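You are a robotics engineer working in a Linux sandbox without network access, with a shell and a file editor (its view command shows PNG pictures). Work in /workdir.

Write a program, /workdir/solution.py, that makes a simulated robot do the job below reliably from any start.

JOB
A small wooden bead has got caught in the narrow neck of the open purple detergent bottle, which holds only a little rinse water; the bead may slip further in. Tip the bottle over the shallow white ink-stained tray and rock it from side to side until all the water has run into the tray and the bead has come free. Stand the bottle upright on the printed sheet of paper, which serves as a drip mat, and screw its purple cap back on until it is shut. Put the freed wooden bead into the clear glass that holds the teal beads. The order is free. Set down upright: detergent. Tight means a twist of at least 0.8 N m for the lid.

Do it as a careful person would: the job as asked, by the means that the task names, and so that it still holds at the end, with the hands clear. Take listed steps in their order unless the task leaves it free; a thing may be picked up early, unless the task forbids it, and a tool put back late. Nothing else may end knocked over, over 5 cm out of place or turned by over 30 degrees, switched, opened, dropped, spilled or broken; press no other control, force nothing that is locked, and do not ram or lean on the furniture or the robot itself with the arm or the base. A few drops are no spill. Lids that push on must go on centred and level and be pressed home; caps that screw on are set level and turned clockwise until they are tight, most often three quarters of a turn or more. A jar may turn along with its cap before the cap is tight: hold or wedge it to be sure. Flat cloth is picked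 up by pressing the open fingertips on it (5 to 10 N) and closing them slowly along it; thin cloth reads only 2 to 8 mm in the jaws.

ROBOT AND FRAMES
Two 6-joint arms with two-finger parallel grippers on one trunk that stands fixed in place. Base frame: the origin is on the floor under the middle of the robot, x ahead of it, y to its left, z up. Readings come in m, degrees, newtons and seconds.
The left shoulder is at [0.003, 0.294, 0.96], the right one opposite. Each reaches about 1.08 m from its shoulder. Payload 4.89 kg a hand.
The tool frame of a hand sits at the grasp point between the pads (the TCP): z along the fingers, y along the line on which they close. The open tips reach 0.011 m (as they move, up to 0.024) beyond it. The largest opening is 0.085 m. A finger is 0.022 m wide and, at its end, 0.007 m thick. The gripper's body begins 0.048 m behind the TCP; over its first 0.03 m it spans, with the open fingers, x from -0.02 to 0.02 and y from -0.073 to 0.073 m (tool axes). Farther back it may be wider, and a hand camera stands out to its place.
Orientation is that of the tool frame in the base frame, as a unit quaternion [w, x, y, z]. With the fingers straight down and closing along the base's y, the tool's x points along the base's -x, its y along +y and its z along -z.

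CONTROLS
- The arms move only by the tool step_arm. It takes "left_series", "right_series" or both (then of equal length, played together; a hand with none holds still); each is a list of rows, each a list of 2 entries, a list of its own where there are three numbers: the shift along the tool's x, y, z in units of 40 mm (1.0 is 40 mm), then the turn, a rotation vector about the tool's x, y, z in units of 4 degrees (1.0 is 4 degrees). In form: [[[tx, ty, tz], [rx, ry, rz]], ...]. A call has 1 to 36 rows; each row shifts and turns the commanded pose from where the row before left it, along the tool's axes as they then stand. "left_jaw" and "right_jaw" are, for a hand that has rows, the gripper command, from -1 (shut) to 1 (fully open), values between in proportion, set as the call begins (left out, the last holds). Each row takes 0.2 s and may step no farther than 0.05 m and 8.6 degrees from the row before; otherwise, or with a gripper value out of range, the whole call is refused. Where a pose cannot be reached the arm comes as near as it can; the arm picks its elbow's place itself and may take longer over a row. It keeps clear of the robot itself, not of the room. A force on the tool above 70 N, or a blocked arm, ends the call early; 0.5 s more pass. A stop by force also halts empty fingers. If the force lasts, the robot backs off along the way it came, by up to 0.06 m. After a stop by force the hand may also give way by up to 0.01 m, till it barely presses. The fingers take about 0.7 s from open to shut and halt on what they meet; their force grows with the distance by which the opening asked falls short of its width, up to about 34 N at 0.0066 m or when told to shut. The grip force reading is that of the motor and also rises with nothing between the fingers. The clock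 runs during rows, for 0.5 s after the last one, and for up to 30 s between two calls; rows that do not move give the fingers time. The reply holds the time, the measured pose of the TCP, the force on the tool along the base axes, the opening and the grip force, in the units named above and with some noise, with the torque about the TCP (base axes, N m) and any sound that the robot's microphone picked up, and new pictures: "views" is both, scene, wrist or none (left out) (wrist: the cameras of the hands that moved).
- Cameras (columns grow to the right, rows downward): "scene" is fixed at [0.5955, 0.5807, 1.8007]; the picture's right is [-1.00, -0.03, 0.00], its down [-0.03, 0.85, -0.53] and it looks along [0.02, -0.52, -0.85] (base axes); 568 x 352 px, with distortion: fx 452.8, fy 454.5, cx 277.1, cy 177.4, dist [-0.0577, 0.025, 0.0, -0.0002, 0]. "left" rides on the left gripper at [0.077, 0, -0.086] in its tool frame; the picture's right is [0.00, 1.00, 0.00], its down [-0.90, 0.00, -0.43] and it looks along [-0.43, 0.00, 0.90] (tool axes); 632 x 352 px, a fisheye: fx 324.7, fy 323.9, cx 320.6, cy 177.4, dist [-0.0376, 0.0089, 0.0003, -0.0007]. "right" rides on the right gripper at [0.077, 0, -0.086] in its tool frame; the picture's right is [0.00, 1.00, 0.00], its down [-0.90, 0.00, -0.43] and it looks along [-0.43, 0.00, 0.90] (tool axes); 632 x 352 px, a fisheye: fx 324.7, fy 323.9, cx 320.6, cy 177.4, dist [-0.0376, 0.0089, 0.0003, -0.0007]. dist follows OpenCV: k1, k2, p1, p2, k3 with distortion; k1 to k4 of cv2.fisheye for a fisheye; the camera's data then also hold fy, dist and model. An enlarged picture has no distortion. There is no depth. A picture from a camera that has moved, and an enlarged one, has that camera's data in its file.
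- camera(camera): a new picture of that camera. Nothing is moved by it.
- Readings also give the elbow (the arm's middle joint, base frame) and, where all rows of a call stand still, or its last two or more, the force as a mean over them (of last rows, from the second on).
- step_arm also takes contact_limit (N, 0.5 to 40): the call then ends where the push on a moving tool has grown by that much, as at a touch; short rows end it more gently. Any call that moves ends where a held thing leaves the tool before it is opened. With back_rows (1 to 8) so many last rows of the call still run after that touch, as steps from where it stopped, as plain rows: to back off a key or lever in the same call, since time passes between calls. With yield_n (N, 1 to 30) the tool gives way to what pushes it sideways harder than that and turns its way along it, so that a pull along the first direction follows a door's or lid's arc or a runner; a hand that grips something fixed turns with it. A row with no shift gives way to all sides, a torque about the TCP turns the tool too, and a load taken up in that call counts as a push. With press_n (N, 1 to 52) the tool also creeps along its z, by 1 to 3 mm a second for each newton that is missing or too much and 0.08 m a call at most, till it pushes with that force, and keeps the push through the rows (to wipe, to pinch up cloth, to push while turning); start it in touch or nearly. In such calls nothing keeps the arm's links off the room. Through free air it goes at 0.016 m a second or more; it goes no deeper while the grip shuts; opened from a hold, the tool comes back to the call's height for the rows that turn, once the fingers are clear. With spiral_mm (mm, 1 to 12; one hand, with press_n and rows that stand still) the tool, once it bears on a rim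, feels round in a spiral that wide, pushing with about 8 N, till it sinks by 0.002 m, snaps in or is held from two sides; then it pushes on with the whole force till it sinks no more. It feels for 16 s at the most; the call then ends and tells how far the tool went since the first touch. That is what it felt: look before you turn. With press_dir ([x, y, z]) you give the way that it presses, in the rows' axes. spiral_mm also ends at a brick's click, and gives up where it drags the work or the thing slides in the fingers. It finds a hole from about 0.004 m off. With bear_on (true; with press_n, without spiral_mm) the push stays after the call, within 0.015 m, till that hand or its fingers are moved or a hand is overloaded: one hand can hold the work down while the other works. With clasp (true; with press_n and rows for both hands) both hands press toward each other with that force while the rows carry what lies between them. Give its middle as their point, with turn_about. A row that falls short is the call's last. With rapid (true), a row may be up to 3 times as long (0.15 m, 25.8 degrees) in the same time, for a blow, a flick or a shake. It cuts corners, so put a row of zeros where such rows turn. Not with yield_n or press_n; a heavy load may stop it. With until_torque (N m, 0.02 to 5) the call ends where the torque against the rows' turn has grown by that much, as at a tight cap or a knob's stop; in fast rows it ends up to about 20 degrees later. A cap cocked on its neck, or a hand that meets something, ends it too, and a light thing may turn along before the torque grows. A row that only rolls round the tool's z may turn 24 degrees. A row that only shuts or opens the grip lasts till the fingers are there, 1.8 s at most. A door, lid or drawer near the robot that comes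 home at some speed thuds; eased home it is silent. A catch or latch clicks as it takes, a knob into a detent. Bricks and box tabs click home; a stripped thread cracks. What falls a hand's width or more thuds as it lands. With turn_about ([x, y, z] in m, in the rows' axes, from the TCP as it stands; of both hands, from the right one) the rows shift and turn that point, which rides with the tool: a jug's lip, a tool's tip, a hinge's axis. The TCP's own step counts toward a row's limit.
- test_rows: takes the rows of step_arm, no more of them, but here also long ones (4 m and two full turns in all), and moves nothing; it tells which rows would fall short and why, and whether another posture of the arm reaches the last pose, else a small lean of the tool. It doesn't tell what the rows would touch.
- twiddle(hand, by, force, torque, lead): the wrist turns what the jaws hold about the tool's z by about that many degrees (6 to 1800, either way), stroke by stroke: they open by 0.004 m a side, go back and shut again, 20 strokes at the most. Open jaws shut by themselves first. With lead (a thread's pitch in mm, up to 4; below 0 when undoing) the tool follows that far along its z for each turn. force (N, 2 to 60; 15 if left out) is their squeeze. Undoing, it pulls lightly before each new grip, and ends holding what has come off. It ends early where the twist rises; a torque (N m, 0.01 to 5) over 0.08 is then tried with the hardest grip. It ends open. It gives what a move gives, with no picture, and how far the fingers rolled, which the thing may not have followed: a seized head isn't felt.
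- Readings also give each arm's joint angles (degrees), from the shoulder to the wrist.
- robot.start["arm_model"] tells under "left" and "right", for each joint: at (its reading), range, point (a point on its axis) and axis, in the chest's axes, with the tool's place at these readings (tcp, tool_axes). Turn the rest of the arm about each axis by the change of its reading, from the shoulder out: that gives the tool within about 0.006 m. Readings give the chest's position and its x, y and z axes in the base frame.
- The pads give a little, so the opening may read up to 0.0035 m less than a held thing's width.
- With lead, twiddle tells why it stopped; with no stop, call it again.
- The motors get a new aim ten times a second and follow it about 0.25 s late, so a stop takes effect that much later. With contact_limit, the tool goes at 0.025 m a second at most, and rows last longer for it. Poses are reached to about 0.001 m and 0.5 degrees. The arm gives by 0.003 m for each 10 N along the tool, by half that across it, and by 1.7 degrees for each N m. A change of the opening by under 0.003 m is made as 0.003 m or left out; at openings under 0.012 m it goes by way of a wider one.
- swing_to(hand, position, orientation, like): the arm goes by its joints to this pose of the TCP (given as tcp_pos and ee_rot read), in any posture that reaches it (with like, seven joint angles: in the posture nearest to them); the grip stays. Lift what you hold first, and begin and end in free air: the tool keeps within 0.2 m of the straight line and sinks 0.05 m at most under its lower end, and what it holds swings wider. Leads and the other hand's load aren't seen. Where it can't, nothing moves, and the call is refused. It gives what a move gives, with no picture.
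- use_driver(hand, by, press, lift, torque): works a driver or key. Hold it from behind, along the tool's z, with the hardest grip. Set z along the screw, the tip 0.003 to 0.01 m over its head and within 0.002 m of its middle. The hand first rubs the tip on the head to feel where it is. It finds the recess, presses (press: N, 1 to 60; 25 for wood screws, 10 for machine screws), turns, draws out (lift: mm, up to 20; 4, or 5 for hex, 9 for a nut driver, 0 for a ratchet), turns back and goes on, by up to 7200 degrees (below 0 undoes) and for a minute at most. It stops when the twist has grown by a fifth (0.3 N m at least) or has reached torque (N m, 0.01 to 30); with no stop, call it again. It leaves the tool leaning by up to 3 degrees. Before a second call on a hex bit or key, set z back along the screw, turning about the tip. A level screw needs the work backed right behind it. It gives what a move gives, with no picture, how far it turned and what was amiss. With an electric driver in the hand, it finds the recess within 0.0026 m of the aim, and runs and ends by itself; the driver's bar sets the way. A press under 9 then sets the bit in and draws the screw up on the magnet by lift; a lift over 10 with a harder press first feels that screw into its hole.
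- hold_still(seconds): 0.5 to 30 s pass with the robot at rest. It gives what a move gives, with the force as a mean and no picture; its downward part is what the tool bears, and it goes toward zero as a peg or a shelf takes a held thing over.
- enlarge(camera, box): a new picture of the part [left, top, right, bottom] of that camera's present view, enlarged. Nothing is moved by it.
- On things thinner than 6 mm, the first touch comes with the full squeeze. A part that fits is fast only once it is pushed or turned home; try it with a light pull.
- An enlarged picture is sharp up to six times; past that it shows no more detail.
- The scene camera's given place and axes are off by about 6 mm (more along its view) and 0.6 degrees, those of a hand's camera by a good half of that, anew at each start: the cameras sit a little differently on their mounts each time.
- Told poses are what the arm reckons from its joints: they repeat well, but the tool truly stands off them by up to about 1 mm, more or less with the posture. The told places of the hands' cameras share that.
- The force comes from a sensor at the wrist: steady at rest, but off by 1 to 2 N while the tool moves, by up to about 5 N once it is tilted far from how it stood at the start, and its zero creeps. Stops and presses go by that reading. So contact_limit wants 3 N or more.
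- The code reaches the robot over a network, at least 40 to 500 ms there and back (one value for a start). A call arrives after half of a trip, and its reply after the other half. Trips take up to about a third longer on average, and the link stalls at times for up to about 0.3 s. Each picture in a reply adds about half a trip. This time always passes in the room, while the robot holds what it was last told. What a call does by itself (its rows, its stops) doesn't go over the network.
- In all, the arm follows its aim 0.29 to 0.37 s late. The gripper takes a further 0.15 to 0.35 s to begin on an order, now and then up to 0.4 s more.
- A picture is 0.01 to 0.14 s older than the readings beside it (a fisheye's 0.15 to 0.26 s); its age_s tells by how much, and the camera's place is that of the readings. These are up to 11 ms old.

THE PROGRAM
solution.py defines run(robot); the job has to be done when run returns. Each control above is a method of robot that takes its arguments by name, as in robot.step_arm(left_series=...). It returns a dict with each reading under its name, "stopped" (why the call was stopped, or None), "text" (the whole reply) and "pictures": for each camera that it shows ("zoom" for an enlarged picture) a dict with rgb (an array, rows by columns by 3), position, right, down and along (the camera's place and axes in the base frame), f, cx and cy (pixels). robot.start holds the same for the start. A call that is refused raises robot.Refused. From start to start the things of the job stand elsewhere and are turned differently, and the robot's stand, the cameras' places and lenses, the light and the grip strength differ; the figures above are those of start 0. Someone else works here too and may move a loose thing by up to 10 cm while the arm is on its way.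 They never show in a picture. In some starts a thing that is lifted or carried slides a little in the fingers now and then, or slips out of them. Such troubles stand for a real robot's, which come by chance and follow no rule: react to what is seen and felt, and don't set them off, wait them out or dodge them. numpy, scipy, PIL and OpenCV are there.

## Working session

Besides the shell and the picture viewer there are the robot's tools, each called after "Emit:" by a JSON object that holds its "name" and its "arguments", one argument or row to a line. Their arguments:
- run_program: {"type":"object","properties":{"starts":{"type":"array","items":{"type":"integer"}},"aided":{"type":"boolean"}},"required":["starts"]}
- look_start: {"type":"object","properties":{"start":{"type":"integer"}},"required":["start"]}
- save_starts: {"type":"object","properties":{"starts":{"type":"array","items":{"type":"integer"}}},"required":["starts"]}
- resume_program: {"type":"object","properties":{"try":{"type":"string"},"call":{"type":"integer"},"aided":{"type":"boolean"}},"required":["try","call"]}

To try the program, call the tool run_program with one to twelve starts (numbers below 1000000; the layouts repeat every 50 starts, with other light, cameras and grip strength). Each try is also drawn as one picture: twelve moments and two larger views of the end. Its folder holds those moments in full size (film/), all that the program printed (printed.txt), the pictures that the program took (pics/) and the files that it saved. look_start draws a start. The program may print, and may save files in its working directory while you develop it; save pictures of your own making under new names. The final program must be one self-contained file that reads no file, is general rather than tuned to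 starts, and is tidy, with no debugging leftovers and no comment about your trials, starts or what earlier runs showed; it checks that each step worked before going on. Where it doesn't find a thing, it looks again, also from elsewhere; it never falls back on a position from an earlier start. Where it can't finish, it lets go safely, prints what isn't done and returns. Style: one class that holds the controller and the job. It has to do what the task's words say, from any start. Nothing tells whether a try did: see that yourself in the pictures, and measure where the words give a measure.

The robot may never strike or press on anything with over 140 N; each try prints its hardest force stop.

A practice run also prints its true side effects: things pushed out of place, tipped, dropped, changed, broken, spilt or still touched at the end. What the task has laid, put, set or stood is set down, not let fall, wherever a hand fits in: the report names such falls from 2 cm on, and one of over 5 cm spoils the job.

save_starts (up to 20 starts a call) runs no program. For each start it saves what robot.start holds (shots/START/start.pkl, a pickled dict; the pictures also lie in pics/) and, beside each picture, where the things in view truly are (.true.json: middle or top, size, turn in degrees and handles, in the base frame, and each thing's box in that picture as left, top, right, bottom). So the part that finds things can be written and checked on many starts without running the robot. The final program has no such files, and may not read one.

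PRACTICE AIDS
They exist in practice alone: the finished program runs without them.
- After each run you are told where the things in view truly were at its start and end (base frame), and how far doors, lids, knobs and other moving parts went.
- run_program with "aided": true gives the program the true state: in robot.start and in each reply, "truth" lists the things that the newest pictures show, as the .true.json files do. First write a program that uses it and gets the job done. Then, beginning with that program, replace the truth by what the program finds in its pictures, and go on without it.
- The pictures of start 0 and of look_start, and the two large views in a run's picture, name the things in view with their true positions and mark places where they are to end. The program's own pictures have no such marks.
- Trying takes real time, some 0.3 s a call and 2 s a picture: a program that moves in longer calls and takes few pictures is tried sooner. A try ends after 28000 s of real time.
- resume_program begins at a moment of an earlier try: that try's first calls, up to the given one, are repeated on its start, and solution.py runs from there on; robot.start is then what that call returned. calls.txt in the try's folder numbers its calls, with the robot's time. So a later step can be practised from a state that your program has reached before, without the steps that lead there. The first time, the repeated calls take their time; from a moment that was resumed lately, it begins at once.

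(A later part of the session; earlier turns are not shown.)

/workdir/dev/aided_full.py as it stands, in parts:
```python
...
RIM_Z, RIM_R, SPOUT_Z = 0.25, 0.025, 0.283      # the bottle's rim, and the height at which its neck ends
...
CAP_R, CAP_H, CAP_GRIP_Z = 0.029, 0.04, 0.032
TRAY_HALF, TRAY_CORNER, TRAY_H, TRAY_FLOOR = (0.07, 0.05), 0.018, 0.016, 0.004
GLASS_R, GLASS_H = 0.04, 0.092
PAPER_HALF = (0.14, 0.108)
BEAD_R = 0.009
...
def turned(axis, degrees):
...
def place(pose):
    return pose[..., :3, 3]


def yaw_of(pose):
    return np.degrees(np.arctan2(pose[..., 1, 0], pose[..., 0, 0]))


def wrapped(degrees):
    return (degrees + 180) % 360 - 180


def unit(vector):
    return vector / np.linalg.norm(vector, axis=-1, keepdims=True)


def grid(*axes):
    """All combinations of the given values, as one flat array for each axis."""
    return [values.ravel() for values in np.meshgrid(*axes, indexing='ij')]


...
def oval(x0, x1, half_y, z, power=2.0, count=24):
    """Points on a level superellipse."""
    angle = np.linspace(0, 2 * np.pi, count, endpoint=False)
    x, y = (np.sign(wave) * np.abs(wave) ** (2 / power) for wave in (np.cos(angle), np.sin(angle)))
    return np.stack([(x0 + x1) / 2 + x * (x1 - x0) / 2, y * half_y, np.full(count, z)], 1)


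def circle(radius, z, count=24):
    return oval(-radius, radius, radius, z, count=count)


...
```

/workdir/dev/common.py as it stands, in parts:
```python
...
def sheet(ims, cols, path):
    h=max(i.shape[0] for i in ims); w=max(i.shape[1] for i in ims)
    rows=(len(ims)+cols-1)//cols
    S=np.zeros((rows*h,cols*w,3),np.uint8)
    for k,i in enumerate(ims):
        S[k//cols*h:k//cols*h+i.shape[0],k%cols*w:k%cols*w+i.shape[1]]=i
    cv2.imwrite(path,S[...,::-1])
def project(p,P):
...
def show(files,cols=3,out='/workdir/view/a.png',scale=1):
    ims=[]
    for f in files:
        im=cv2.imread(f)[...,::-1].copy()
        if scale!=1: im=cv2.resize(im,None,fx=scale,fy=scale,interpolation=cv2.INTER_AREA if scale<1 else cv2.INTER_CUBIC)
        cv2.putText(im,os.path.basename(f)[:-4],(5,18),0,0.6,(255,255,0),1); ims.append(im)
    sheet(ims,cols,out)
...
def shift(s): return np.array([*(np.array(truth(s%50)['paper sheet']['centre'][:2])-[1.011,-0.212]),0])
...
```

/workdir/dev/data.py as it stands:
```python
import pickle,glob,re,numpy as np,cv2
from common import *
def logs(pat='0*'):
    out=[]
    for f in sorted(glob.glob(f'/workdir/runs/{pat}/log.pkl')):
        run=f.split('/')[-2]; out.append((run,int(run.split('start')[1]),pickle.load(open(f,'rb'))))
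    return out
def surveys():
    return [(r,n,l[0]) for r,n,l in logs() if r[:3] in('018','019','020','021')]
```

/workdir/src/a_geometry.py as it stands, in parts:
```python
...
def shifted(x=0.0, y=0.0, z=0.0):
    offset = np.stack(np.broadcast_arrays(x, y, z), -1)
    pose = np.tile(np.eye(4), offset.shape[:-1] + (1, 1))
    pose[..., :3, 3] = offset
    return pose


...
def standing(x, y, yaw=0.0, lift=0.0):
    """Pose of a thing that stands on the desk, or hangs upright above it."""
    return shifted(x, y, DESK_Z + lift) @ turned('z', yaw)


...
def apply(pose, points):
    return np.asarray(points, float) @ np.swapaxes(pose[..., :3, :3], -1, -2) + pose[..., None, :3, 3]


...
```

View /workdir/view/a.png

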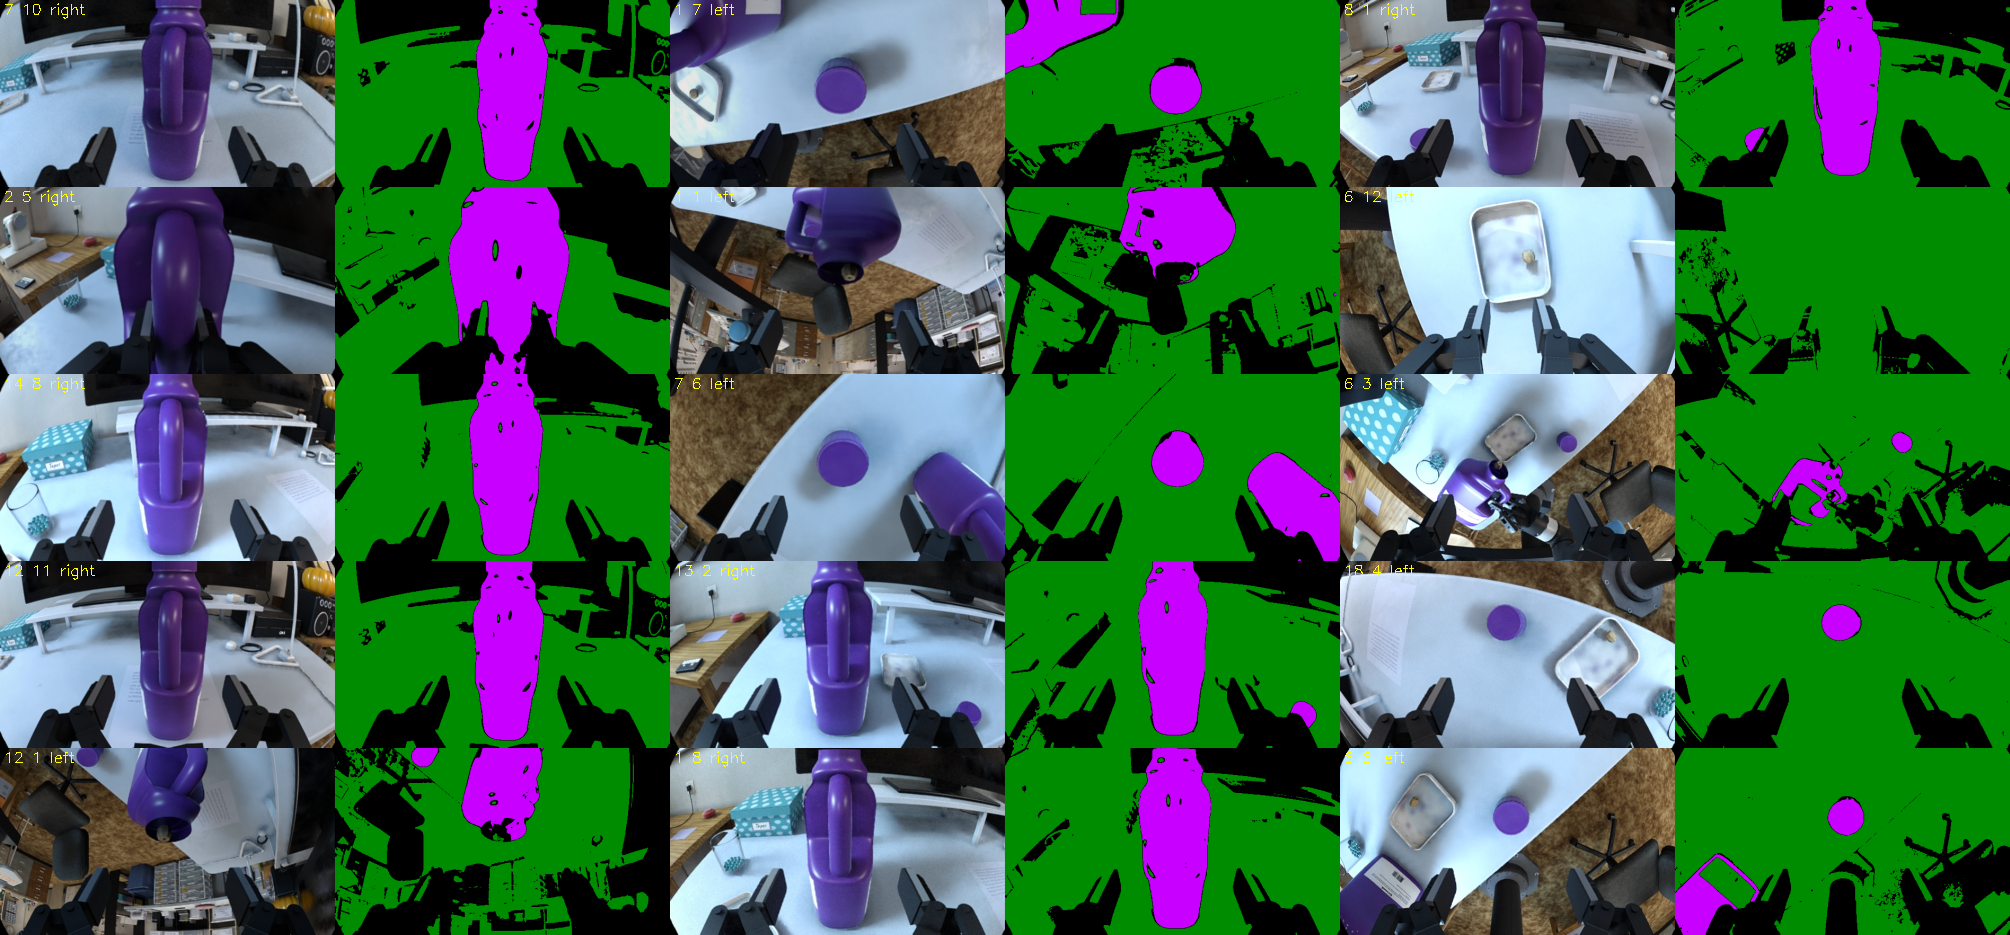

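```bash
cd /workdir && cat > src/b_vision.py <<'E'
# ---------------------------------------------------------------- pictures


def lens(picture, angle):
    """How far from the middle of a fisheye picture a ray shows, in focal lengths."""
    return angle * np.polyval([*picture['dist'][::-1], 1], angle ** 2)


def pixels_of(picture, points):
    x, y, z = np.moveaxis((points - picture['position']) @ picture['axes'].T, -1, 0)
    aside = np.hypot(x, y) + 1e-9
    scale = lens(picture, np.minimum(np.arctan2(aside, z), 1.6)) / aside
    return picture['cx'] + picture['f'] * x * scale, picture['cy'] + picture['fy'] * y * scale


def rays_through(picture, columns, rows):
    x, y = (columns - picture['cx']) / picture['f'], (rows - picture['cy']) / picture['fy']
    aside, angles = np.hypot(x, y) + 1e-9, np.linspace(0, 1.6, 400)
    angle = np.interp(aside, lens(picture, angles), angles)
    return np.stack([x * np.sin(angle) / aside, y * np.sin(angle) / aside, np.cos(angle)], -1) @ picture['axes']


def prepared(picture):
    """Adds to a picture its tones (logarithms of colour ratios) and the outline of what is purple in it."""
    picture = dict(picture, axes=np.array([picture[key] for key in ('right', 'down', 'along')]))
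    smooth = cv2.GaussianBlur(picture['rgb'].astype(np.float32), (0, 0), 0.8)
    red, green, blue = np.moveaxis(np.log(smooth + 6), -1, 0)
    light, warm, pink = np.log(smooth.mean(-1) + 6), red - blue, (red + blue) / 2 - green
    purple = ndimage.binary_opening((pink > 0.25) & (blue - green > 0.4) & (blue > 3.4))
    other = ((light > 4.3) & (pink < 0.12)) | ((warm > 0.4) & (red > 3.8))
    rows, columns = np.nonzero(purple & ~ndimage.binary_erosion(purple, border_value=1))
    picture.update(purple=purple, other=other, light=light, warm=warm, pink=pink, rays=rays_through(picture, columns, rows),
                   edge=ndimage.binary_dilation(other, iterations=3)[rows, columns])
    return picture
E
cd dev && cat > vis.py <<'E'
from data import *
src=''.join(open('/workdir/src/'+f).read() for f in ('a_geometry.py','b_vision.py'))
G={}; exec(compile(src,'sol','exec'),G); globals().update({k:v for k,v in G.items() if not k.startswith('__')})
def true_pose(e,name):
    t=e['true'][name]
    if name=='bottle': return standing(*t['centre'][:2],t['yaw'],t['centre'][2]-0.8815)
    if name=='bead': return shifted(*t['centre'])
    if name=='paper':
        c=np.array(t['own_corners']); d=max((c[1]-c[0],c[3]-c[0]),key=np.linalg.norm); return standing(*t['centre'][:2],np.degrees(np.arctan2(d[1],d[0])))
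    return standing(*t['centre'][:2],t.get('yaw',0) if name=='tray' else 0)
def true_desk(n): return shifted(*shift(n))@standing(0.382*.7071,0.418*.7071,-45)
def tool_of(e,hand):
    p=shifted(*e['now'][hand+'_tcp_pos']); p[:3,:3]=Rotation.from_quat(np.roll(e['now'][hand+'_ee_rot'],-1)).as_matrix(); return p
E
cat > fitmodel.py <<'E'
from vis import *
import time
rng=np.random.default_rng(0)
V=[]
for r,n,l in logs():
    for i,e in enumerate(l):
        if (i==0 or e['name']=='bottle') and not any(e['held'].values()) and i<4:
            for c in (e['cameras'] if i else ('left','right')):
                V.append((n,i,c,prepared(e['shots'][c]),true_pose(e,'bottle')))
print(len(V))
Z=np.array([0,.006,.02,.06,.10,.112,.122,.15,.18,.195,.205,.215,.225,.232,.25])
S0=np.array([[-.074,.074,.038,.03],[-.08,.08,.043,.033],[-.0825,.0825,.046,.035],[-.0825,.0825,.046,.035],[-.0825,.0825,.046,.035],[-.0825,.075,.046,.035],[-.0825,.027,.046,.025],[-.0825,.025,.046,.025],[-.0825,.025,.046,.025],[-.075,.025,.042,.025],[-.062,.03,.037,.028],[-.048,.034,.035,.032],[-.035,.034,.034,.033],[-.027,.027,.027,.027],[-.026,.026,.026,.026]])
H0=np.array([[.066,.105],[.066,.18],[.058,.2],[.03,.208]]); 
def depth(P,S,H,hr,top):
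    x,y,z=np.moveaxis(P,-1,0)
    x0,x1,hy,c=(np.interp(z,Z,s) for s in S.T)
    a=np.abs(x-(x0+x1)/2)-(x1-x0)/2+c; b=np.abs(y)-hy+c
    d=np.hypot(np.maximum(a,0),np.maximum(b,0))+np.minimum(np.maximum(a,b),0)-c
    d=np.maximum(d,np.maximum(-z,z-top))
    for p,q in zip(H[:-1],H[1:]):
        t=np.clip(((x-p[0])*(q-p)[0]+(z-p[1])*(q-p)[1])/((q-p)@(q-p)),0,1)
        d=np.minimum(d,np.sqrt((x-p[0]-t*(q-p)[0])**2+(z-p[1]-t*(q-p)[1])**2+y*y)-hr)
    return d
def nearest(o,r,M):
    t=((np.array([0,0,.125])-o)*r).sum(-1)[:,None]+np.linspace(-.16,.16,54)
    k=depth(o+t[...,None]*r[:,None],*M).argmin(1); t=t[np.arange(len(t)),k][:,None]+np.linspace(-.006,.006,13)
    P=o+t[...,None]*r[:,None]; d=depth(P,*M); k=d.argmin(1)
    return P[np.arange(len(t)),k]
M=(S0,H0,.012,.25)
def pack(M): return np.concatenate([M[0].ravel(),M[1].ravel(),M[2:]])
def unpack(v): return v[:S0.size].reshape(-1,4),v[S0.size:-2].reshape(-1,2),v[-2],v[-1]
D=[]
for n,i,c,p,T in V:
    k=rng.permutation(len(p['rays']))[:450]; D.append([p['rays'][k],p['edge'][k],np.zeros(6)])
def corr(p,v):
    C=np.eye(4); C[:3,:3]=Rotation.from_rotvec(v[3:]).as_matrix(); C[:3,3]=v[:3]; return shifted(*p['position'])@C@shifted(*-p['position'])
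for it in range(6):
    PP=[];EE=[]
    for (n,i,c,p,T),d in zip(V,D):
        r,e,v=d
        for _ in range(2):
            A=np.linalg.inv(T)@corr(p,v); P=nearest(apply(A,[p['position']])[0],r@A[:3,:3].T,M); W=apply(np.linalg.inv(A),P)
            keep=np.abs(depth(P,*M))<.007
            def res(v):
                x=depth(apply(np.linalg.inv(T)@corr(p,v),W[keep]),*M); x=np.where(e[keep],x,np.maximum(x,0))/.0012
                return np.concatenate([np.sign(x)*np.sqrt(np.log1p(x*x))*.4,v/([.002]*3+[.004]*3)])
            v=optimize.least_squares(res,v,x_scale=.003,diff_step=None,max_nfev=6).x
        d[2]=v; PP.append(apply(np.linalg.inv(T)@corr(p,v),W[keep])); EE.append(e[keep])
    PP=np.concatenate(PP);EE=np.concatenate(EE); v0=pack((S0,H0,.012,.25))
    def res(v):
        x=depth(PP,*unpack(v)); x=np.where(EE,x,np.maximum(x,0))/.0012
        return np.concatenate([np.sign(x)*np.sqrt(np.log1p(x*x)),(v-v0)/.001])
    o=optimize.least_squares(res,pack(M),x_scale=.003,max_nfev=6); M=unpack(o.x)
    print(it,len(PP),np.median(np.abs(depth(PP[EE],*M))),flush=True)
np.set_printoptions(suppress=True,precision=4,linewidth=150)
print(np.c_[Z,M[0]],M[1],M[2:]); print(np.std([d[2] for d in D],0),np.mean([d[2] for d in D],0))
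pickle.dump((Z,M),open('model.pkl','wb'))
x=depth(PP,*M); im=np.full((900,1500,3),255,np.uint8)
for P,xx,e in zip(PP,x,EE):
    if e:
        col=(255,0,0) if xx>.0015 else (0,0,255) if xx<-.0015 else (0,160,0)
        for a,o in((P[0],350),(P[1],900)): im[int(850-P[2]*3000),int(o+a*3000)]=col
        im[int(450-P[0]*3000),int(1300+P[1]*3000)]=col
cv2.imwrite('/workdir/view/a.png',cv2.erode(im,np.ones((2,2)))[...,::-1])
E
time python3 fitmodel.py
```

```text
140
0 29343 0.0011781735640209552
1 33041 0.0009956618307052321
2 33881 0.0009160709261305487
3 34491 0.0008988319359623511
4 35088 0.0008973906296945375
5 35508 0.0008839165804748195
[[ 0.     -0.0752  0.075   0.0419  0.0352]
 [ 0.006  -0.0796  0.0796  0.0251  0.0133]
 [ 0.02   -0.0791  0.078   0.0341  0.0238]
 [ 0.06   -0.0796  0.0775  0.037   0.0304]
 [ 0.1    -0.0798  0.0811  0.0378  0.0319]
 [ 0.112  -0.0808  0.0787  0.0421  0.0382]
 [ 0.122  -0.075   0.0389  0.0452  0.0301]
 [ 0.15   -0.0765  0.0379  0.0467  0.0328]
 [ 0.18   -0.0817  0.04    0.0457  0.0388]
 [ 0.195  -0.0773  0.0359  0.0402  0.0318]
 [ 0.205  -0.0581  0.0342  0.0374  0.026 ]
 [ 0.215  -0.0511  0.0321  0.0337  0.0288]
 [ 0.225  -0.036   0.0323  0.0337  0.0294]
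 [ 0.232  -0.0182  0.0178  0.0314  0.0308]
 [ 0.25   -0.0255  0.026   0.0262  0.0258]] [[0.0676 0.105 ]
 [0.0664 0.188 ]
 [0.0596 0.2023]
 [0.0325 0.2125]] (np.float64(0.009540289480201422), np.float64(0.25000939243751785))
[0.0019 0.0017 0.0018 0.0034 0.003  0.0021] [-0.      0.     -0.0006 -0.0008  0.0007 -0.0003]
real	1m0.595s
user	1m7.387s
sys	0m1.740s
```

View /workdir/view/a.png

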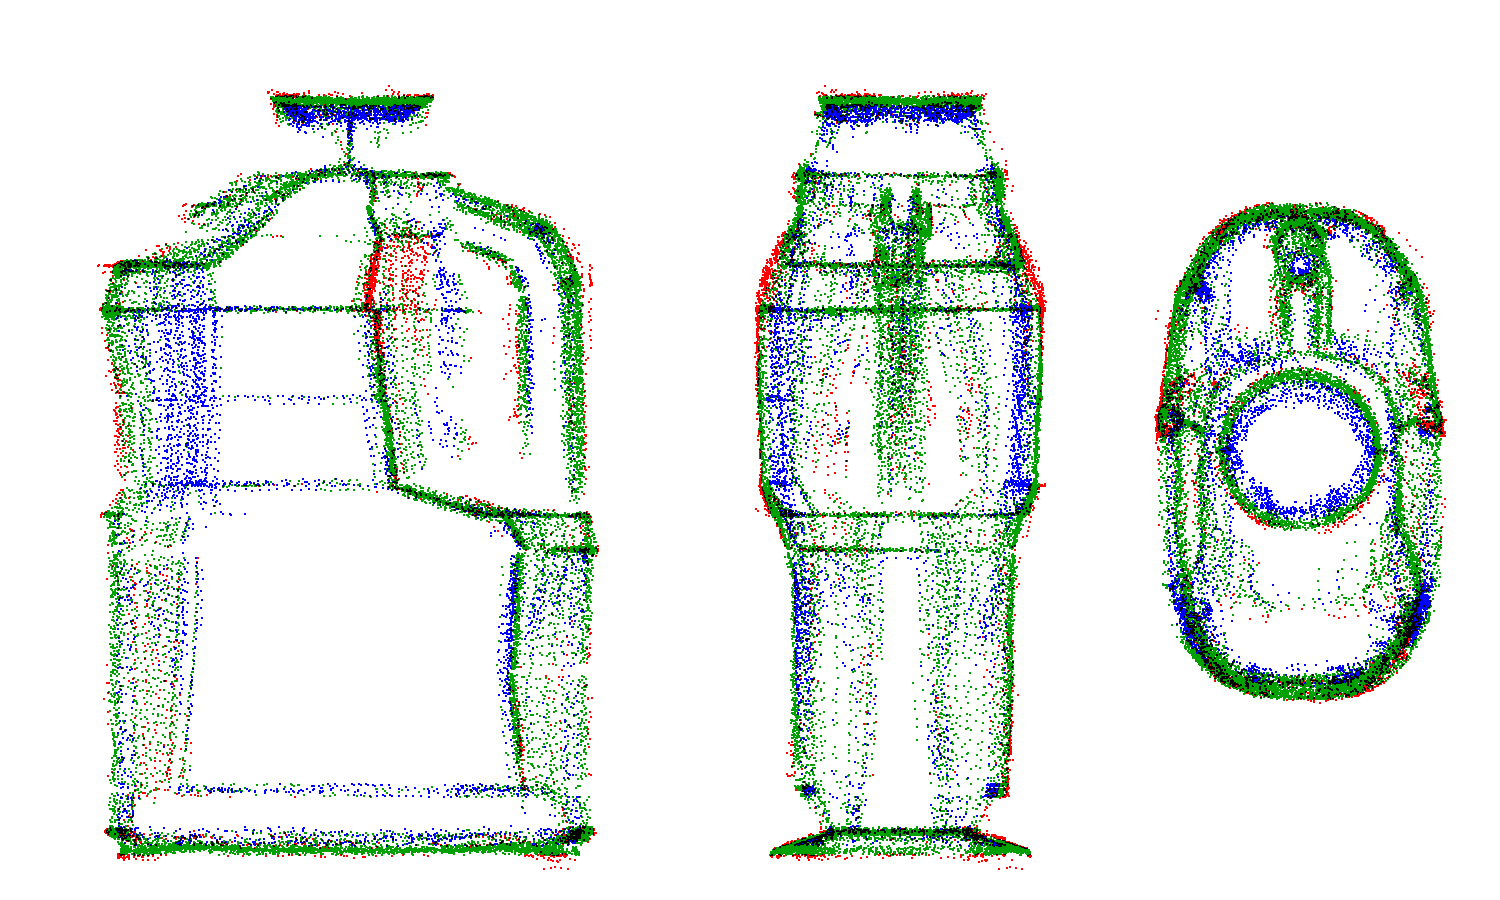

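```bash
cd /workdir/dev && cat > v5.py <<'E'
from vis import *
C=[]
for r,n,l in logs():
    for i,e in enumerate(l):
        for c in (e['cameras'] if i else ('left','right')):
            if e['name'] in('bottle','cap','survey') and e['true']['bottle'].get('tilt',0)<2:
                T=true_pose(e,'bottle'); p=e['shots'][c]; o=apply(np.linalg.inv(T),[p['position']])[0]-(0,0,.125)
                C.append((o,T,p,n,i,c))
ims=[]
for want in ((0,1,.3),(0,-1,.3),(.7,.7,.4),(-.7,.7,.4),(-1,0,.3),(0.1,1,1.2)):
    want=unit(np.array(want,float))
    best=min([c for c in C if np.dot(unit(place(c[1])+(0,0,.125)-c[2]['position']),c[2]['along'])>.8],key=lambda c:np.linalg.norm(unit(c[0])-want)+np.linalg.norm(c[0]))
    o,T,p,n,i,c=best; p=prepared(p); z=unit(o); x=unit(np.cross((0,0,1),z)); y=np.cross(z,x)
    a,b=np.meshgrid(np.arange(-.11,.11,.00066),np.arange(.16,-.16,-.00066))
    P=apply(T,(a[...,None]*x+b[...,None]*y+(0,0,.125)).reshape(-1,3)).reshape(*a.shape,3); u,v=pixels_of(p,P)
    im=cv2.remap(p['rgb'],u.astype('f4'),v.astype('f4'),cv2.INTER_CUBIC); im=(255*(im/255.)**.7).astype(np.uint8); cv2.putText(im,f"{n} {i} {c} {o.round(2)}",(3,14),0,0.45,(255,0,0),1); ims.append(im)
sheet(ims,6,'/workdir/view/a.png')
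E
python3 v5.py
```

```text
(no output)
```

View /workdir/view/a.png

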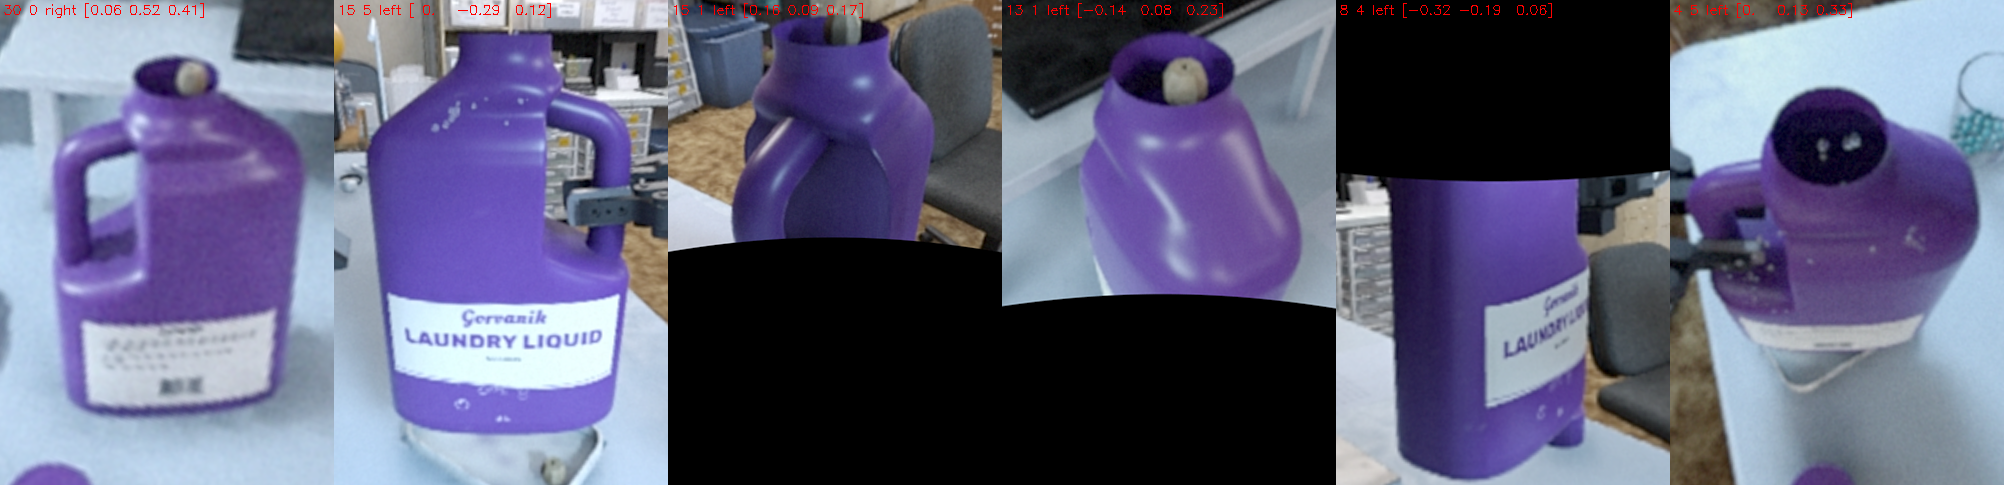

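```bash
cd /workdir/dev && python3 - <<'E'
s=open('fitmodel.py').read()
a=s.index("Z=np.array"); b=s.index("M=(S0")
s=s[:a]+'''Z=np.array([0,.008,.175,.19,.205,.215,.225,.236,.25])
S0=np.array([[-.076,.076,.04,.035],[-.082,.082,.046,.035],[-.0825,.0825,.046,.035],[-.08,.08,.044,.035],[-.06,.04,.036,.025],[-.048,.034,.034,.022],[-.035,.034,.033,.02],[-.026,.026,.026,.02],[-.026,.026,.026,.02]])
H0=np.array([[.066,.105],[.066,.188],[.058,.202],[.03,.212]]); 
def depth(P,S,H,hr,nx,nz,nt):
    x,y,z=np.moveaxis(P,-1,0)
    x0,x1,hy,c=(np.interp(z,Z,s) for s in S.T); c=c*100
    a=x-(x0+x1)/2
    d=np.hypot(a,y)*(1-(np.abs(2*a/(x1-x0))**c+np.abs(y/hy)**c+1e-12)**(-1/c))
    d=np.max([d,-z,z-.25,np.minimum(np.minimum(x-nx,z-nz),nt-z)],0)
    for p,q in zip(H[:-1],H[1:]):
        t=np.clip(((x-p[0])*(q-p)[0]+(z-p[1])*(q-p)[1])/((q-p)@(q-p)),0,1)
        d=np.minimum(d,np.sqrt((x-p[0]-t*(q-p)[0])**2+(z-p[1]-t*(q-p)[1])**2+y*y)-hr)
    return d
def nearest(o,r,M):
    t=((np.array([0,0,.125])-o)*r).sum(-1)[:,None]+np.linspace(-.16,.16,54)
    P=o+t[...,None]*r[:,None]; d=depth(P,*M); F=P[np.arange(len(t)),(d<=np.maximum(d.min(1),0)[:,None]).argmax(1)]
    label=((np.abs(F[:,0])<.072)&(F[:,2]<.088)&(F[:,2]>.005)&(np.abs(F[:,1])>.02))|((F[:,2]>.24)&(np.hypot(F[:,0],F[:,1])<.0235))
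    k=d.argmin(1); t=t[np.arange(len(t)),k][:,None]+np.linspace(-.006,.006,13)
    P=o+t[...,None]*r[:,None]; d=depth(P,*M); k=d.argmin(1)
    return P[np.arange(len(t)),k],label
'''+s[b:]
s=s.replace("M=(S0,H0,.012,.25)","M0=M=(S0,H0,.011,.025,.11,.212)").replace("v[S0.size:-2].reshape(-1,2),v[-2],v[-1]","v[S0.size:-4].reshape(-1,2),*v[-4:]").replace("pack((S0,H0,.012,.25))","pack(M0)")
s=s.replace("P=nearest(","P,lab=nearest(").replace("            keep=np.abs","            e=d[1]&~lab; keep=np.abs")
open('fitmodel.py','w').write(s)
E
time python3 fitmodel.py
```

```text
140
0 30872 0.0009764623745351055
1 32901 0.0007717443472491973
2 33718 0.000719835528621435
3 34215 0.0006842638574862648
4 34554 0.0006763994538075823
5 34760 0.0006664092035675936
[[ 0.     -0.0775  0.078   0.0428  0.0312]
 [ 0.008  -0.078   0.0776  0.044   0.0285]
 [ 0.175  -0.0804  0.082   0.0447  0.0295]
 [ 0.19   -0.08    0.081   0.0438  0.0318]
 [ 0.205  -0.065   0.0435  0.0384  0.0248]
 [ 0.215  -0.0496  0.033   0.0349  0.0248]
 [ 0.225  -0.0343  0.0326  0.0338  0.0239]
 [ 0.236  -0.0212  0.0202  0.0283  0.0137]
 [ 0.25   -0.0264  0.0275  0.0261  0.0206]] [[0.0681 0.105 ]
 [0.0664 0.1905]
 [0.0585 0.2025]
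 [0.0304 0.212 ]] (np.float64(0.009742610269794715), np.float64(0.02236764087569513), np.float64(0.11087207007105102), np.float64(0.2125881734664753))
[0.0018 0.0018 0.0019 0.0032 0.0029 0.002 ] [-0.0004 -0.0002 -0.0006 -0.0009  0.0012 -0.0002]
real	0m55.816s
user	1m2.172s
sys	0m1.316s
```

View /workdir/view/a.png

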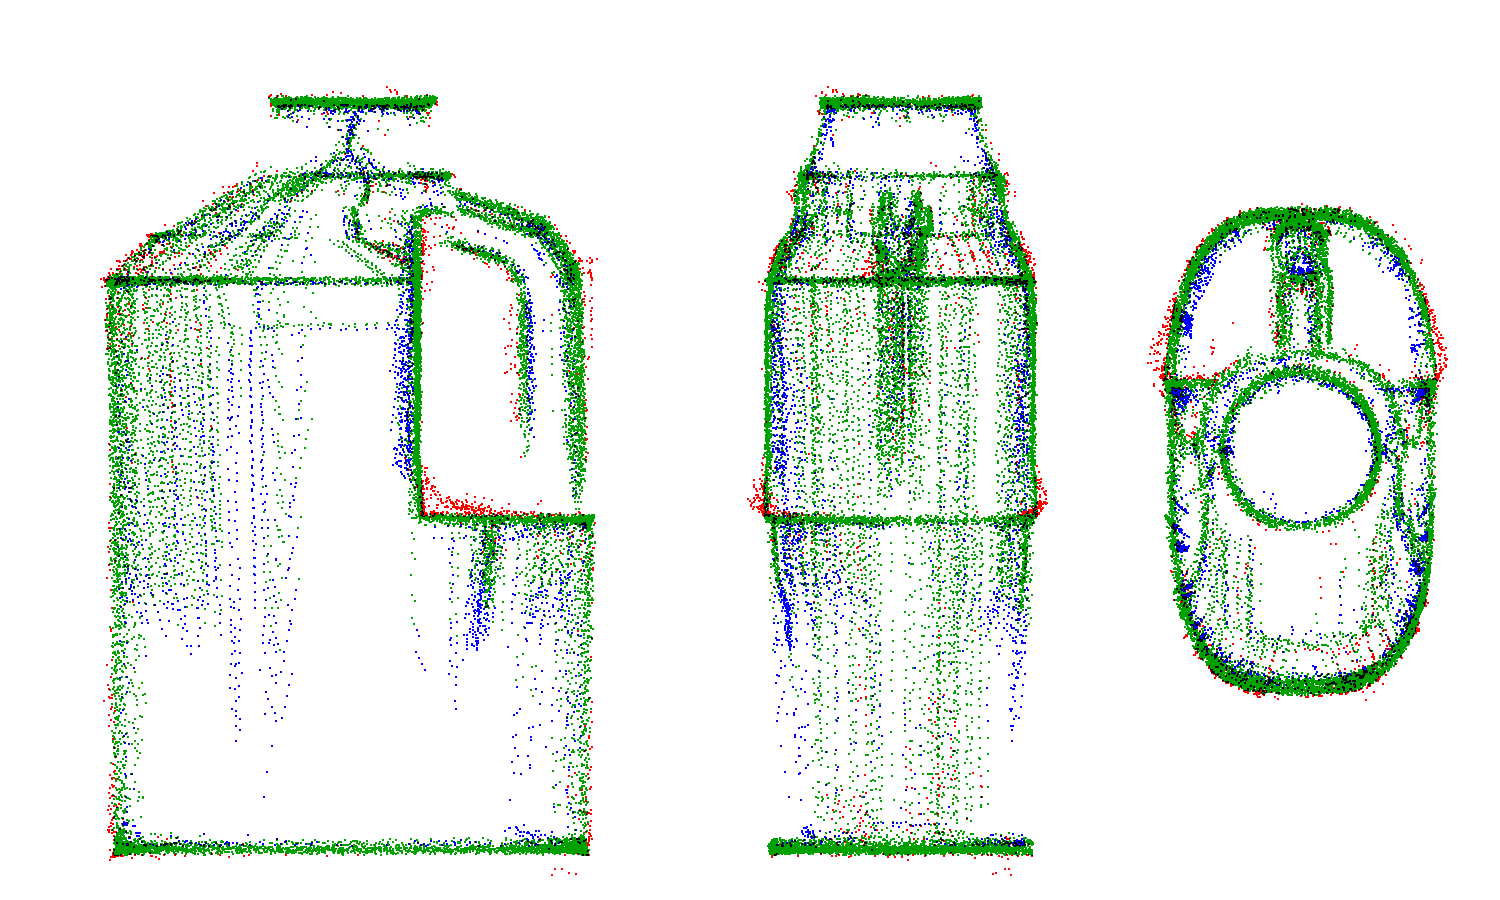

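```bash
cd /workdir && cat > src/b_vision.py <<'E'
# ---------------------------------------------------------------- pictures


def lens(picture, angle):
    """How far from the middle of a fisheye picture a ray shows, in focal lengths."""
    return angle * np.polyval([*picture['dist'][::-1], 1], angle ** 2)


def rays_through(picture, rows, columns):
    x, y = (columns - picture['cx']) / picture['f'], (rows - picture['cy']) / picture['fy']
    aside, angles = np.hypot(x, y) + 1e-9, np.linspace(0, 1.6, 400)
    angle = np.interp(aside, lens(picture, angles), angles)
    return np.stack([x * np.sin(angle) / aside, y * np.sin(angle) / aside, np.cos(angle)], -1) @ picture['axes']


def tone_at(picture, tone, points):
    """One of a picture's tones where the points show in it; NaN outside the picture."""
    x, y, z = np.moveaxis((points - picture['position']) @ picture['axes'].T, -1, 0)
    aside = np.hypot(x, y) + 1e-9
    scale = lens(picture, np.minimum(np.arctan2(aside, z), 1.6)) / aside
    pixels = [picture['cy'] + picture['fy'] * y * scale, picture['cx'] + picture['f'] * x * scale]
    return ndimage.map_coordinates(picture[tone], pixels, order=1, cval=np.nan)


def prepared(picture):
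    """Adds to a picture its tones (logarithms of colour ratios) and the rays along the outline of what is purple."""
    picture = dict(picture, axes=np.array([picture[key] for key in ('right', 'down', 'along')]))
    smooth = cv2.GaussianBlur(picture['rgb'].astype(np.float32), (0, 0), 0.8)
    red, green, blue = np.moveaxis(np.log(smooth + 6), -1, 0)
    light, warm, pink = np.log(smooth.mean(-1) + 6), red - blue, (red + blue) / 2 - green
    purple = ndimage.binary_opening((pink > 0.25) & (blue - green > 0.4) & (blue > 3.4))
    other = ((light > 4.3) & (pink < 0.12)) | ((warm > 0.4) & (red > 3.8))
    unclear = ndimage.binary_dilation(purple | (light < 3.9), iterations=2)
    outline = np.nonzero(purple & ~ndimage.binary_erosion(purple, border_value=1))
    return dict(picture, light=light, teal=green - red, purple=purple.astype(np.float32) - other,
                warm=np.where(unclear, np.nan, warm), pink=np.where(unclear, np.nan, pink),
                rays=rays_through(picture, *outline), sharp=ndimage.binary_dilation(other, iterations=3)[outline])


# ---------------------------------------------------------------- things told by the contrast along their edges

def rim_of(half, corner, z, count):
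    """Points round a rounded rectangle, and the outward direction at each."""
    toward = oval(-half[0], half[0], half[1], 0, 2.0, count)
    toward /= np.abs(toward[:, :2] / half).max(1, keepdims=True)
    core = np.clip(toward, [corner - half[0], corner - half[1], 0], [half[0] - corner, half[1] - corner, 0])
    outward = unit(toward - core)
    return core + corner * outward + (0, 0, z), outward


def contrasts(name, gap):
    """Pairs of points on a thing: (tone, full contrast, points that have more of it, points that have less)."""
    if name == 'desk':
        edge = np.array([(x, 0, 0) for x in np.linspace(0.05, 0.9, 24)] + [(0, y, 0) for y in np.linspace(0.05, 0.5, 24)])
        inward = np.repeat([(0, gap, 0), (gap, 0, 0)], 24, 0)
        return [('light', 0.5, edge + inward, edge - inward)]
    if name == 'tray':
        edge, outward = rim_of(TRAY_HALF, TRAY_CORNER, TRAY_H - 0.003, 28)
        return [('warm', 0.08, edge - gap * outward, edge + gap * outward)]
    if name == 'paper':
        edge, outward = rim_of(PAPER_HALF, 0.005, 0, 48)
        return [('pink', 0.02, edge - (gap + 0.003) * outward, edge + (gap + 0.003) * outward)]
    if name == 'glass':
        rim = circle(GLASS_R - 0.001, GLASS_H)
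        return [('teal', 0.2, circle(0.019, 0.014), circle(0.036 + gap, 0.014)),
                *[('light', 0.2, circle(GLASS_R - 0.001 + side, GLASS_H), rim) for side in (-0.005, 0.005)]]
    return [('warm', 0.25, circle(max(BEAD_R - 0.002 - gap, 0.002), 0, 12), circle(BEAD_R + 0.002 + gap, 0, 12))]


def contrast_scores(name, pictures, poses, gap):
    """For each picture and pose, from -1 to 1, how well the thing's contrasts show."""
    return np.mean([[np.nan_to_num(np.clip((tone_at(picture, tone, apply(poses, more))
                                            - tone_at(picture, tone, apply(poses, less))) / full, -1, 1)).mean(-1)
                     for picture in pictures] for tone, full, more, less in contrasts(name, gap)], 0)


def match(name, pictures, poses, step):
    """The pose at which a thing's contrasts show best, starting from poses that lie a step apart, and its score."""
    pose = poses[contrast_scores(name, pictures, poses, step).sum(0).argmax()]
    size = {'desk': 0.6, 'paper': 0.14, 'tray': 0.07}.get(name)
    while step > 0.001:
        step /= 2
        moves = np.arange(-3, 4) * step
        x, y, yaw = grid(moves, moves, np.degrees(moves / size) if size else [0])
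        poses = pose @ shifted(x, y) @ turned('z', yaw)
        scores = contrast_scores(name, pictures, poses, max(step, 0.002)).sum(0)
        best = scores > scores.max() - 0.01
        pose = pose @ shifted(x[best].mean(), y[best].mean()) @ turned('z', yaw[best].mean())
    return pose, contrast_scores(name, pictures, pose, 0.004).max()


# ---------------------------------------------------------------- purple things, told by their outline

# Level sections of the bottle (z, x0, x1, half width, power of the superellipse), and its handle's middle line.
BOTTLE_SECTIONS = np.array([(0, -0.078, 0.078, 0.043, 3), (0.19, -0.081, 0.081, 0.045, 3),
                            (0.205, -0.065, 0.044, 0.0385, 2.5), (0.215, -0.05, 0.033, 0.035, 2.5),
                            (0.225, -0.034, 0.033, 0.034, 2.4), (0.236, -0.026, 0.026, 0.026, 2)])
HANDLE_LINE = np.array([(0.068, 0, 0.105), (0.0665, 0, 0.19), (0.0585, 0, 0.2025), (0.03, 0, 0.212)])
HEIGHTS = {'bottle': RIM_Z, 'cap': CAP_H}
INSIDES = {'bottle': np.concatenate([oval(-0.075, 0.015, 0.038, z, count=6) for z in (0.11, 0.15, 0.19)] + [
    [(x, 0, z) for x in (-0.075, 0.075) for z in (0.004, 0.05, 0.1)], HANDLE_LINE, circle(0.025, 0.225, 4)]),
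    'cap': np.concatenate([circle(CAP_R - 0.006, z, 8) for z in (0.006, CAP_H - 0.006)])}


def depth(name, points):
    """About how far points lie outside the visible skin of the bottle or the cap; negative inside."""
    x, y, z = np.moveaxis(points, -1, 0)
    ends = np.maximum(-z, z - HEIGHTS[name])
    if name == 'cap':
        return np.maximum(np.hypot(x, y) - CAP_R, ends)
    x0, x1, half, power = (np.interp(z, BOTTLE_SECTIONS[:, 0], column) for column in BOTTLE_SECTIONS.T[1:])
    off = x - (x0 + x1) / 2
    side = np.hypot(off, y) * (1 - (np.abs(2 * off / (x1 - x0)) ** power + np.abs(y / half) ** power + 1e-12) ** (-1 / power))
    notch = np.minimum(x - 0.0225, np.minimum(z - 0.111, 0.2125 - z))
    result = np.maximum(np.maximum(side, ends), notch)
    for start, way in zip(HANDLE_LINE, np.diff(HANDLE_LINE, axis=0)):
        share = np.clip((points - start) @ way / (way @ way), 0, 1)
        result = np.minimum(result, np.linalg.norm(points - start - share[..., None] * way, axis=-1) - 0.01)
    return result


def passing(name, pose, eyes, rays):
    """In a thing's frame: where each ray comes nearest to it or goes deepest, and where it first meets it."""
    eyes, rays = apply(np.linalg.inv(pose), eyes), rays @ pose[:3, :3]
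    each = np.arange(len(rays))
    middle = eyes + rays * (((0, 0, HEIGHTS[name] / 2) - eyes) * rays).sum(1, keepdims=True)
    points = middle[:, None] + rays[:, None] * np.linspace(-1, 1, 41)[:, None] * (HEIGHTS[name] / 2 + 0.025)
    depths = depth(name, points)
    first = points[each, (depths <= np.maximum(depths.min(1, keepdims=True), 0)).argmax(1)]
    points = points[each, depths.argmin(1), None] + rays[:, None] * np.linspace(-0.005, 0.005, 11)[:, None]
    return points[each, depth(name, points).argmin(1)], first


def outline_near(name, pose, pictures, others, reach, count=400):
    """Eyes, rays and sharpness of the purple outline within reach of a thing, without that of the other things."""
    parts = []
    for picture in pictures:
        rays, sharp = picture['rays'], picture['sharp']
        eyes = np.broadcast_to(picture['position'], rays.shape)
        ahead = rays @ (place(pose @ shifted(z=HEIGHTS[name] / 2)) - picture['position']) > 0
        keep = ahead & (depth(name, passing(name, pose, eyes, rays)[0]) < reach)
        for other, other_pose in others.items():
            keep &= depth(other, passing(other, other_pose, eyes, rays)[0]) > 0.005
        chosen = np.flatnonzero(keep)[::keep.sum() // count + 1]
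        parts.append((eyes[chosen], rays[chosen], sharp[chosen]))
    return [np.concatenate(part) for part in zip(*parts)]


def fit_outline(name, guess, freedom, eyes, rays, sharp, widths=(0.016, 0.008, 0.004, 0.002)):
    """Moves a thing from guess till its outline lies on the rays; tells its pose and the share of rays that agree.

    freedom is how far it may shift along, and turn about, its own axes. A ray that isn't sharp borders on
    something dark or on the label, so it only has to hit the thing.
    """
    pose, moved = guess, np.zeros(6)
    freedom = np.concatenate([freedom[:3], np.radians(freedom[3:])]) + 1e-6
    for width in np.repeat(widths, 3):
        points, first = passing(name, pose, eyes, rays)
        inner = np.hypot(*first.T[:2]) < 0.0235
        if name == 'bottle':
            inner = (inner & (first[:, 2] > 0.24)) | (np.abs(first - (0, 0, 0.046)) < (0.072, 1, 0.042)).all(1)
        miss = depth(name, points)
        counts = (sharp & ~inner) | (miss > 0)
        slope = depth(name, points[:, None] + 0.002 * np.eye(3)) - depth(name, points[:, None] - 0.002 * np.eye(3))
        along = rays @ pose[:3, :3]
        normal = unit(slope - along * (slope * along).sum(1, keepdims=True) + 1e-9)
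        change = np.concatenate([normal, np.cross(points, normal)], 1)
        weight = counts / (1 + (miss / width) ** 2) ** 2 / (4 * width) ** 2
        step = np.linalg.solve(change.T * weight @ change + np.diag(freedom ** -2),
                               change.T * weight @ miss - moved / freedom ** 2)
        move = shifted(*step[:3])
        move[:3, :3] = Rotation.from_rotvec(step[3:]).as_matrix()
        pose, moved = pose @ move, moved + step
    return pose, (np.abs(miss[counts]) < 0.003).sum() / max(counts.sum(), 30)


def purple_scores(name, pictures, poses):
    """For each picture and pose, from -1 to 1, how purple the place of the thing is."""
    return np.array([np.nan_to_num(tone_at(picture, 'purple', apply(poses, INSIDES[name]))).mean(-1)
                     for picture in pictures])
E
cd dev && cat > ev1.py <<'E'
from vis import *
import time
np.set_printoptions(suppress=True,precision=1,linewidth=170,floatmode='fixed')
def err(T,P,sym=360):
    d=(place(P)-place(T))*1000; return [d[0],d[1],(wrapped(yaw_of(P)-yaw_of(T))+sym/2)%sym-sym/2]
R={}; t0=time.time()
for r,n,e in surveys():
    pics=[prepared(e['shots'][c]) for c in ('left','right')]
    x,y,yaw=grid(np.arange(-.15,.25,.02),np.arange(-.15,.2,.02),np.arange(-8,9,2))
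    desk,s=match('desk',pics,standing(.27,.295,-45)@shifted(x,y)@turned('z',yaw),.02)
    R.setdefault('desk',[]).append([n,*err(true_desk(n),desk),s*10])
    for name,step,yaws,sym in (('tray',.01,np.arange(0,180,15),180),('glass',.008,[0],1e-9),('paper',.016,np.arange(0,180,10),180)):
        x,y,yaw=grid(np.arange(0.02,1.1,step),np.arange(0.02,.42,step),yaws)
        P,s=match(name,pics,desk@shifted(x,y)@turned('z',yaw),step)
        R.setdefault(name,[]).append([n,*err(true_pose(e,name),P,sym),s*10])
print(time.time()-t0)
for k,v in R.items():
    v=np.array(v); print(k,'mean',v[:,1:].mean(0),'std',v[:,1:].std(0),'worst',v[np.argsort(-np.hypot(v[:,1],v[:,2]))[:3]].tolist() and v[np.argsort(-np.hypot(v[:,1],v[:,2]))[:3]].ravel(),'min score',v[:,4].min().round(1))
E
python3 ev1.py
```

```text
99.75462198257446
desk mean [-1.3  1.1 -0.0  8.9] std [4.0 3.8 0.2 0.6] worst [ 20.0 -13.5  10.6  -0.2   8.9   2.0 -12.9  10.8   0.0   5.9  26.0  -2.0   9.9   0.1   8.8] min score 5.9
tray mean [-0.6  0.1  0.0  9.4] std [3.6 3.6 0.7 0.9] worst [19.0  4.0 11.3  2.9  6.5 20.0 -9.7  4.5 -1.1  8.8 26.0 -5.2  8.5 -0.7  9.9] min score 6.4
glass mean [-0.6  0.7  0.0  8.6] std [3.4 3.0 0.0 1.0] worst [20.0 -9.5  4.9 -0.0  8.7 26.0 -5.0  8.8  0.0  7.9 16.0 -9.2 -0.9  0.0  8.9] min score 5.9
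paper mean [ 1.2  2.0 -0.1  8.3] std [3.7 4.1 0.6 0.7] worst [19.0 11.4 12.2  1.0  8.8 26.0 -3.7 10.1  0.5  8.3 20.0 -6.1  8.8  0.4  8.1] min score 6.6
```

```bash
cd /workdir/dev && cat > v6.py <<'E'
from vis import *
np.set_printoptions(suppress=True,precision=4,linewidth=170)
ims=[]
for r,n,e in surveys():
  if n in (20,26,2,19,13,17):
    for c in ('left','right'):
        p=prepared(e['shots'][c]); T=tool_of(e,c); w=e['now'][c+'_grip_width']/2
        C=np.linalg.inv(T); print(n,c,apply(C,[p['position']])[0],(p['axes']@T[:3,:3])[2],p['f'],p['cx'],p['cy'],w)
        im=cv2.resize((255*(p['rgb']/255.)**.6).astype(np.uint8),None,fx=3,fy=3,interpolation=cv2.INTER_CUBIC)
        for s in(-1,1):
            P=np.array([(-.011,w,-.026),(-.011,w,.011),(.011,w,.011),(.011,w+.007,.011),(.011,w+.007,-.005)])*(1,s,1)
            uv=project(e['shots'][c],apply(T,P)); cv2.polylines(im,[((uv*3+1)*16).astype(np.int32)],False,(255,0,0),1,cv2.LINE_AA,4)
        ims.append(np.hstack([im[660:1000,440:700],im[660:1000,1230:1490]]))
sheet(ims,4,'/workdir/view/a.png')
E
python3 v6.py
```

```text
13 left [ 0.0758  0.001  -0.0873] [-0.4299  0.0006  0.9029] 324.7 320.6 177.4 0.0426
13 right [ 0.0774  0.0007 -0.0863] [-0.4302  0.0009  0.9026] 324.7 320.6 177.4 0.0426
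2 left [ 0.0758  0.0013 -0.0868] [-0.4294 -0.0001  0.9031] 324.7 320.6 177.4 0.04265
2 right [ 0.0771  0.0005 -0.086 ] [-0.4302  0.0004  0.9027] 324.7 320.6 177.4 0.04265
17 left [ 0.0783  0.0004 -0.0849] [-0.4317 -0.0001  0.902 ] 324.7 320.6 177.4 0.04255
17 right [ 0.0773 -0.0001 -0.0854] [-0.4324 -0.0002  0.9017] 324.7 320.6 177.4 0.04255
19 left [ 0.0766  0.002  -0.0861] [-0.4301 -0.0018  0.9028] 324.7 320.6 177.4 0.0426
19 right [ 0.0775  0.0005 -0.0852] [-0.4322  0.0004  0.9018] 324.7 320.6 177.4 0.0426
20 left [ 0.077  -0.0014 -0.0857] [-0.4299 -0.0017  0.9029] 324.7 320.6 177.4 0.04255
20 right [ 0.0766 -0.0004 -0.0865] [-0.4285  0.0006  0.9035] 324.7 320.6 177.4 0.04255
26 left [ 0.0764 -0.0012 -0.0857] [-0.4305  0.0007  0.9026] 324.7 320.6 177.4 0.0426
26 right [ 0.0766 -0.0006 -0.0866] [-0.43    0.0012  0.9028] 324.7 320.6 177.4 0.0426
```

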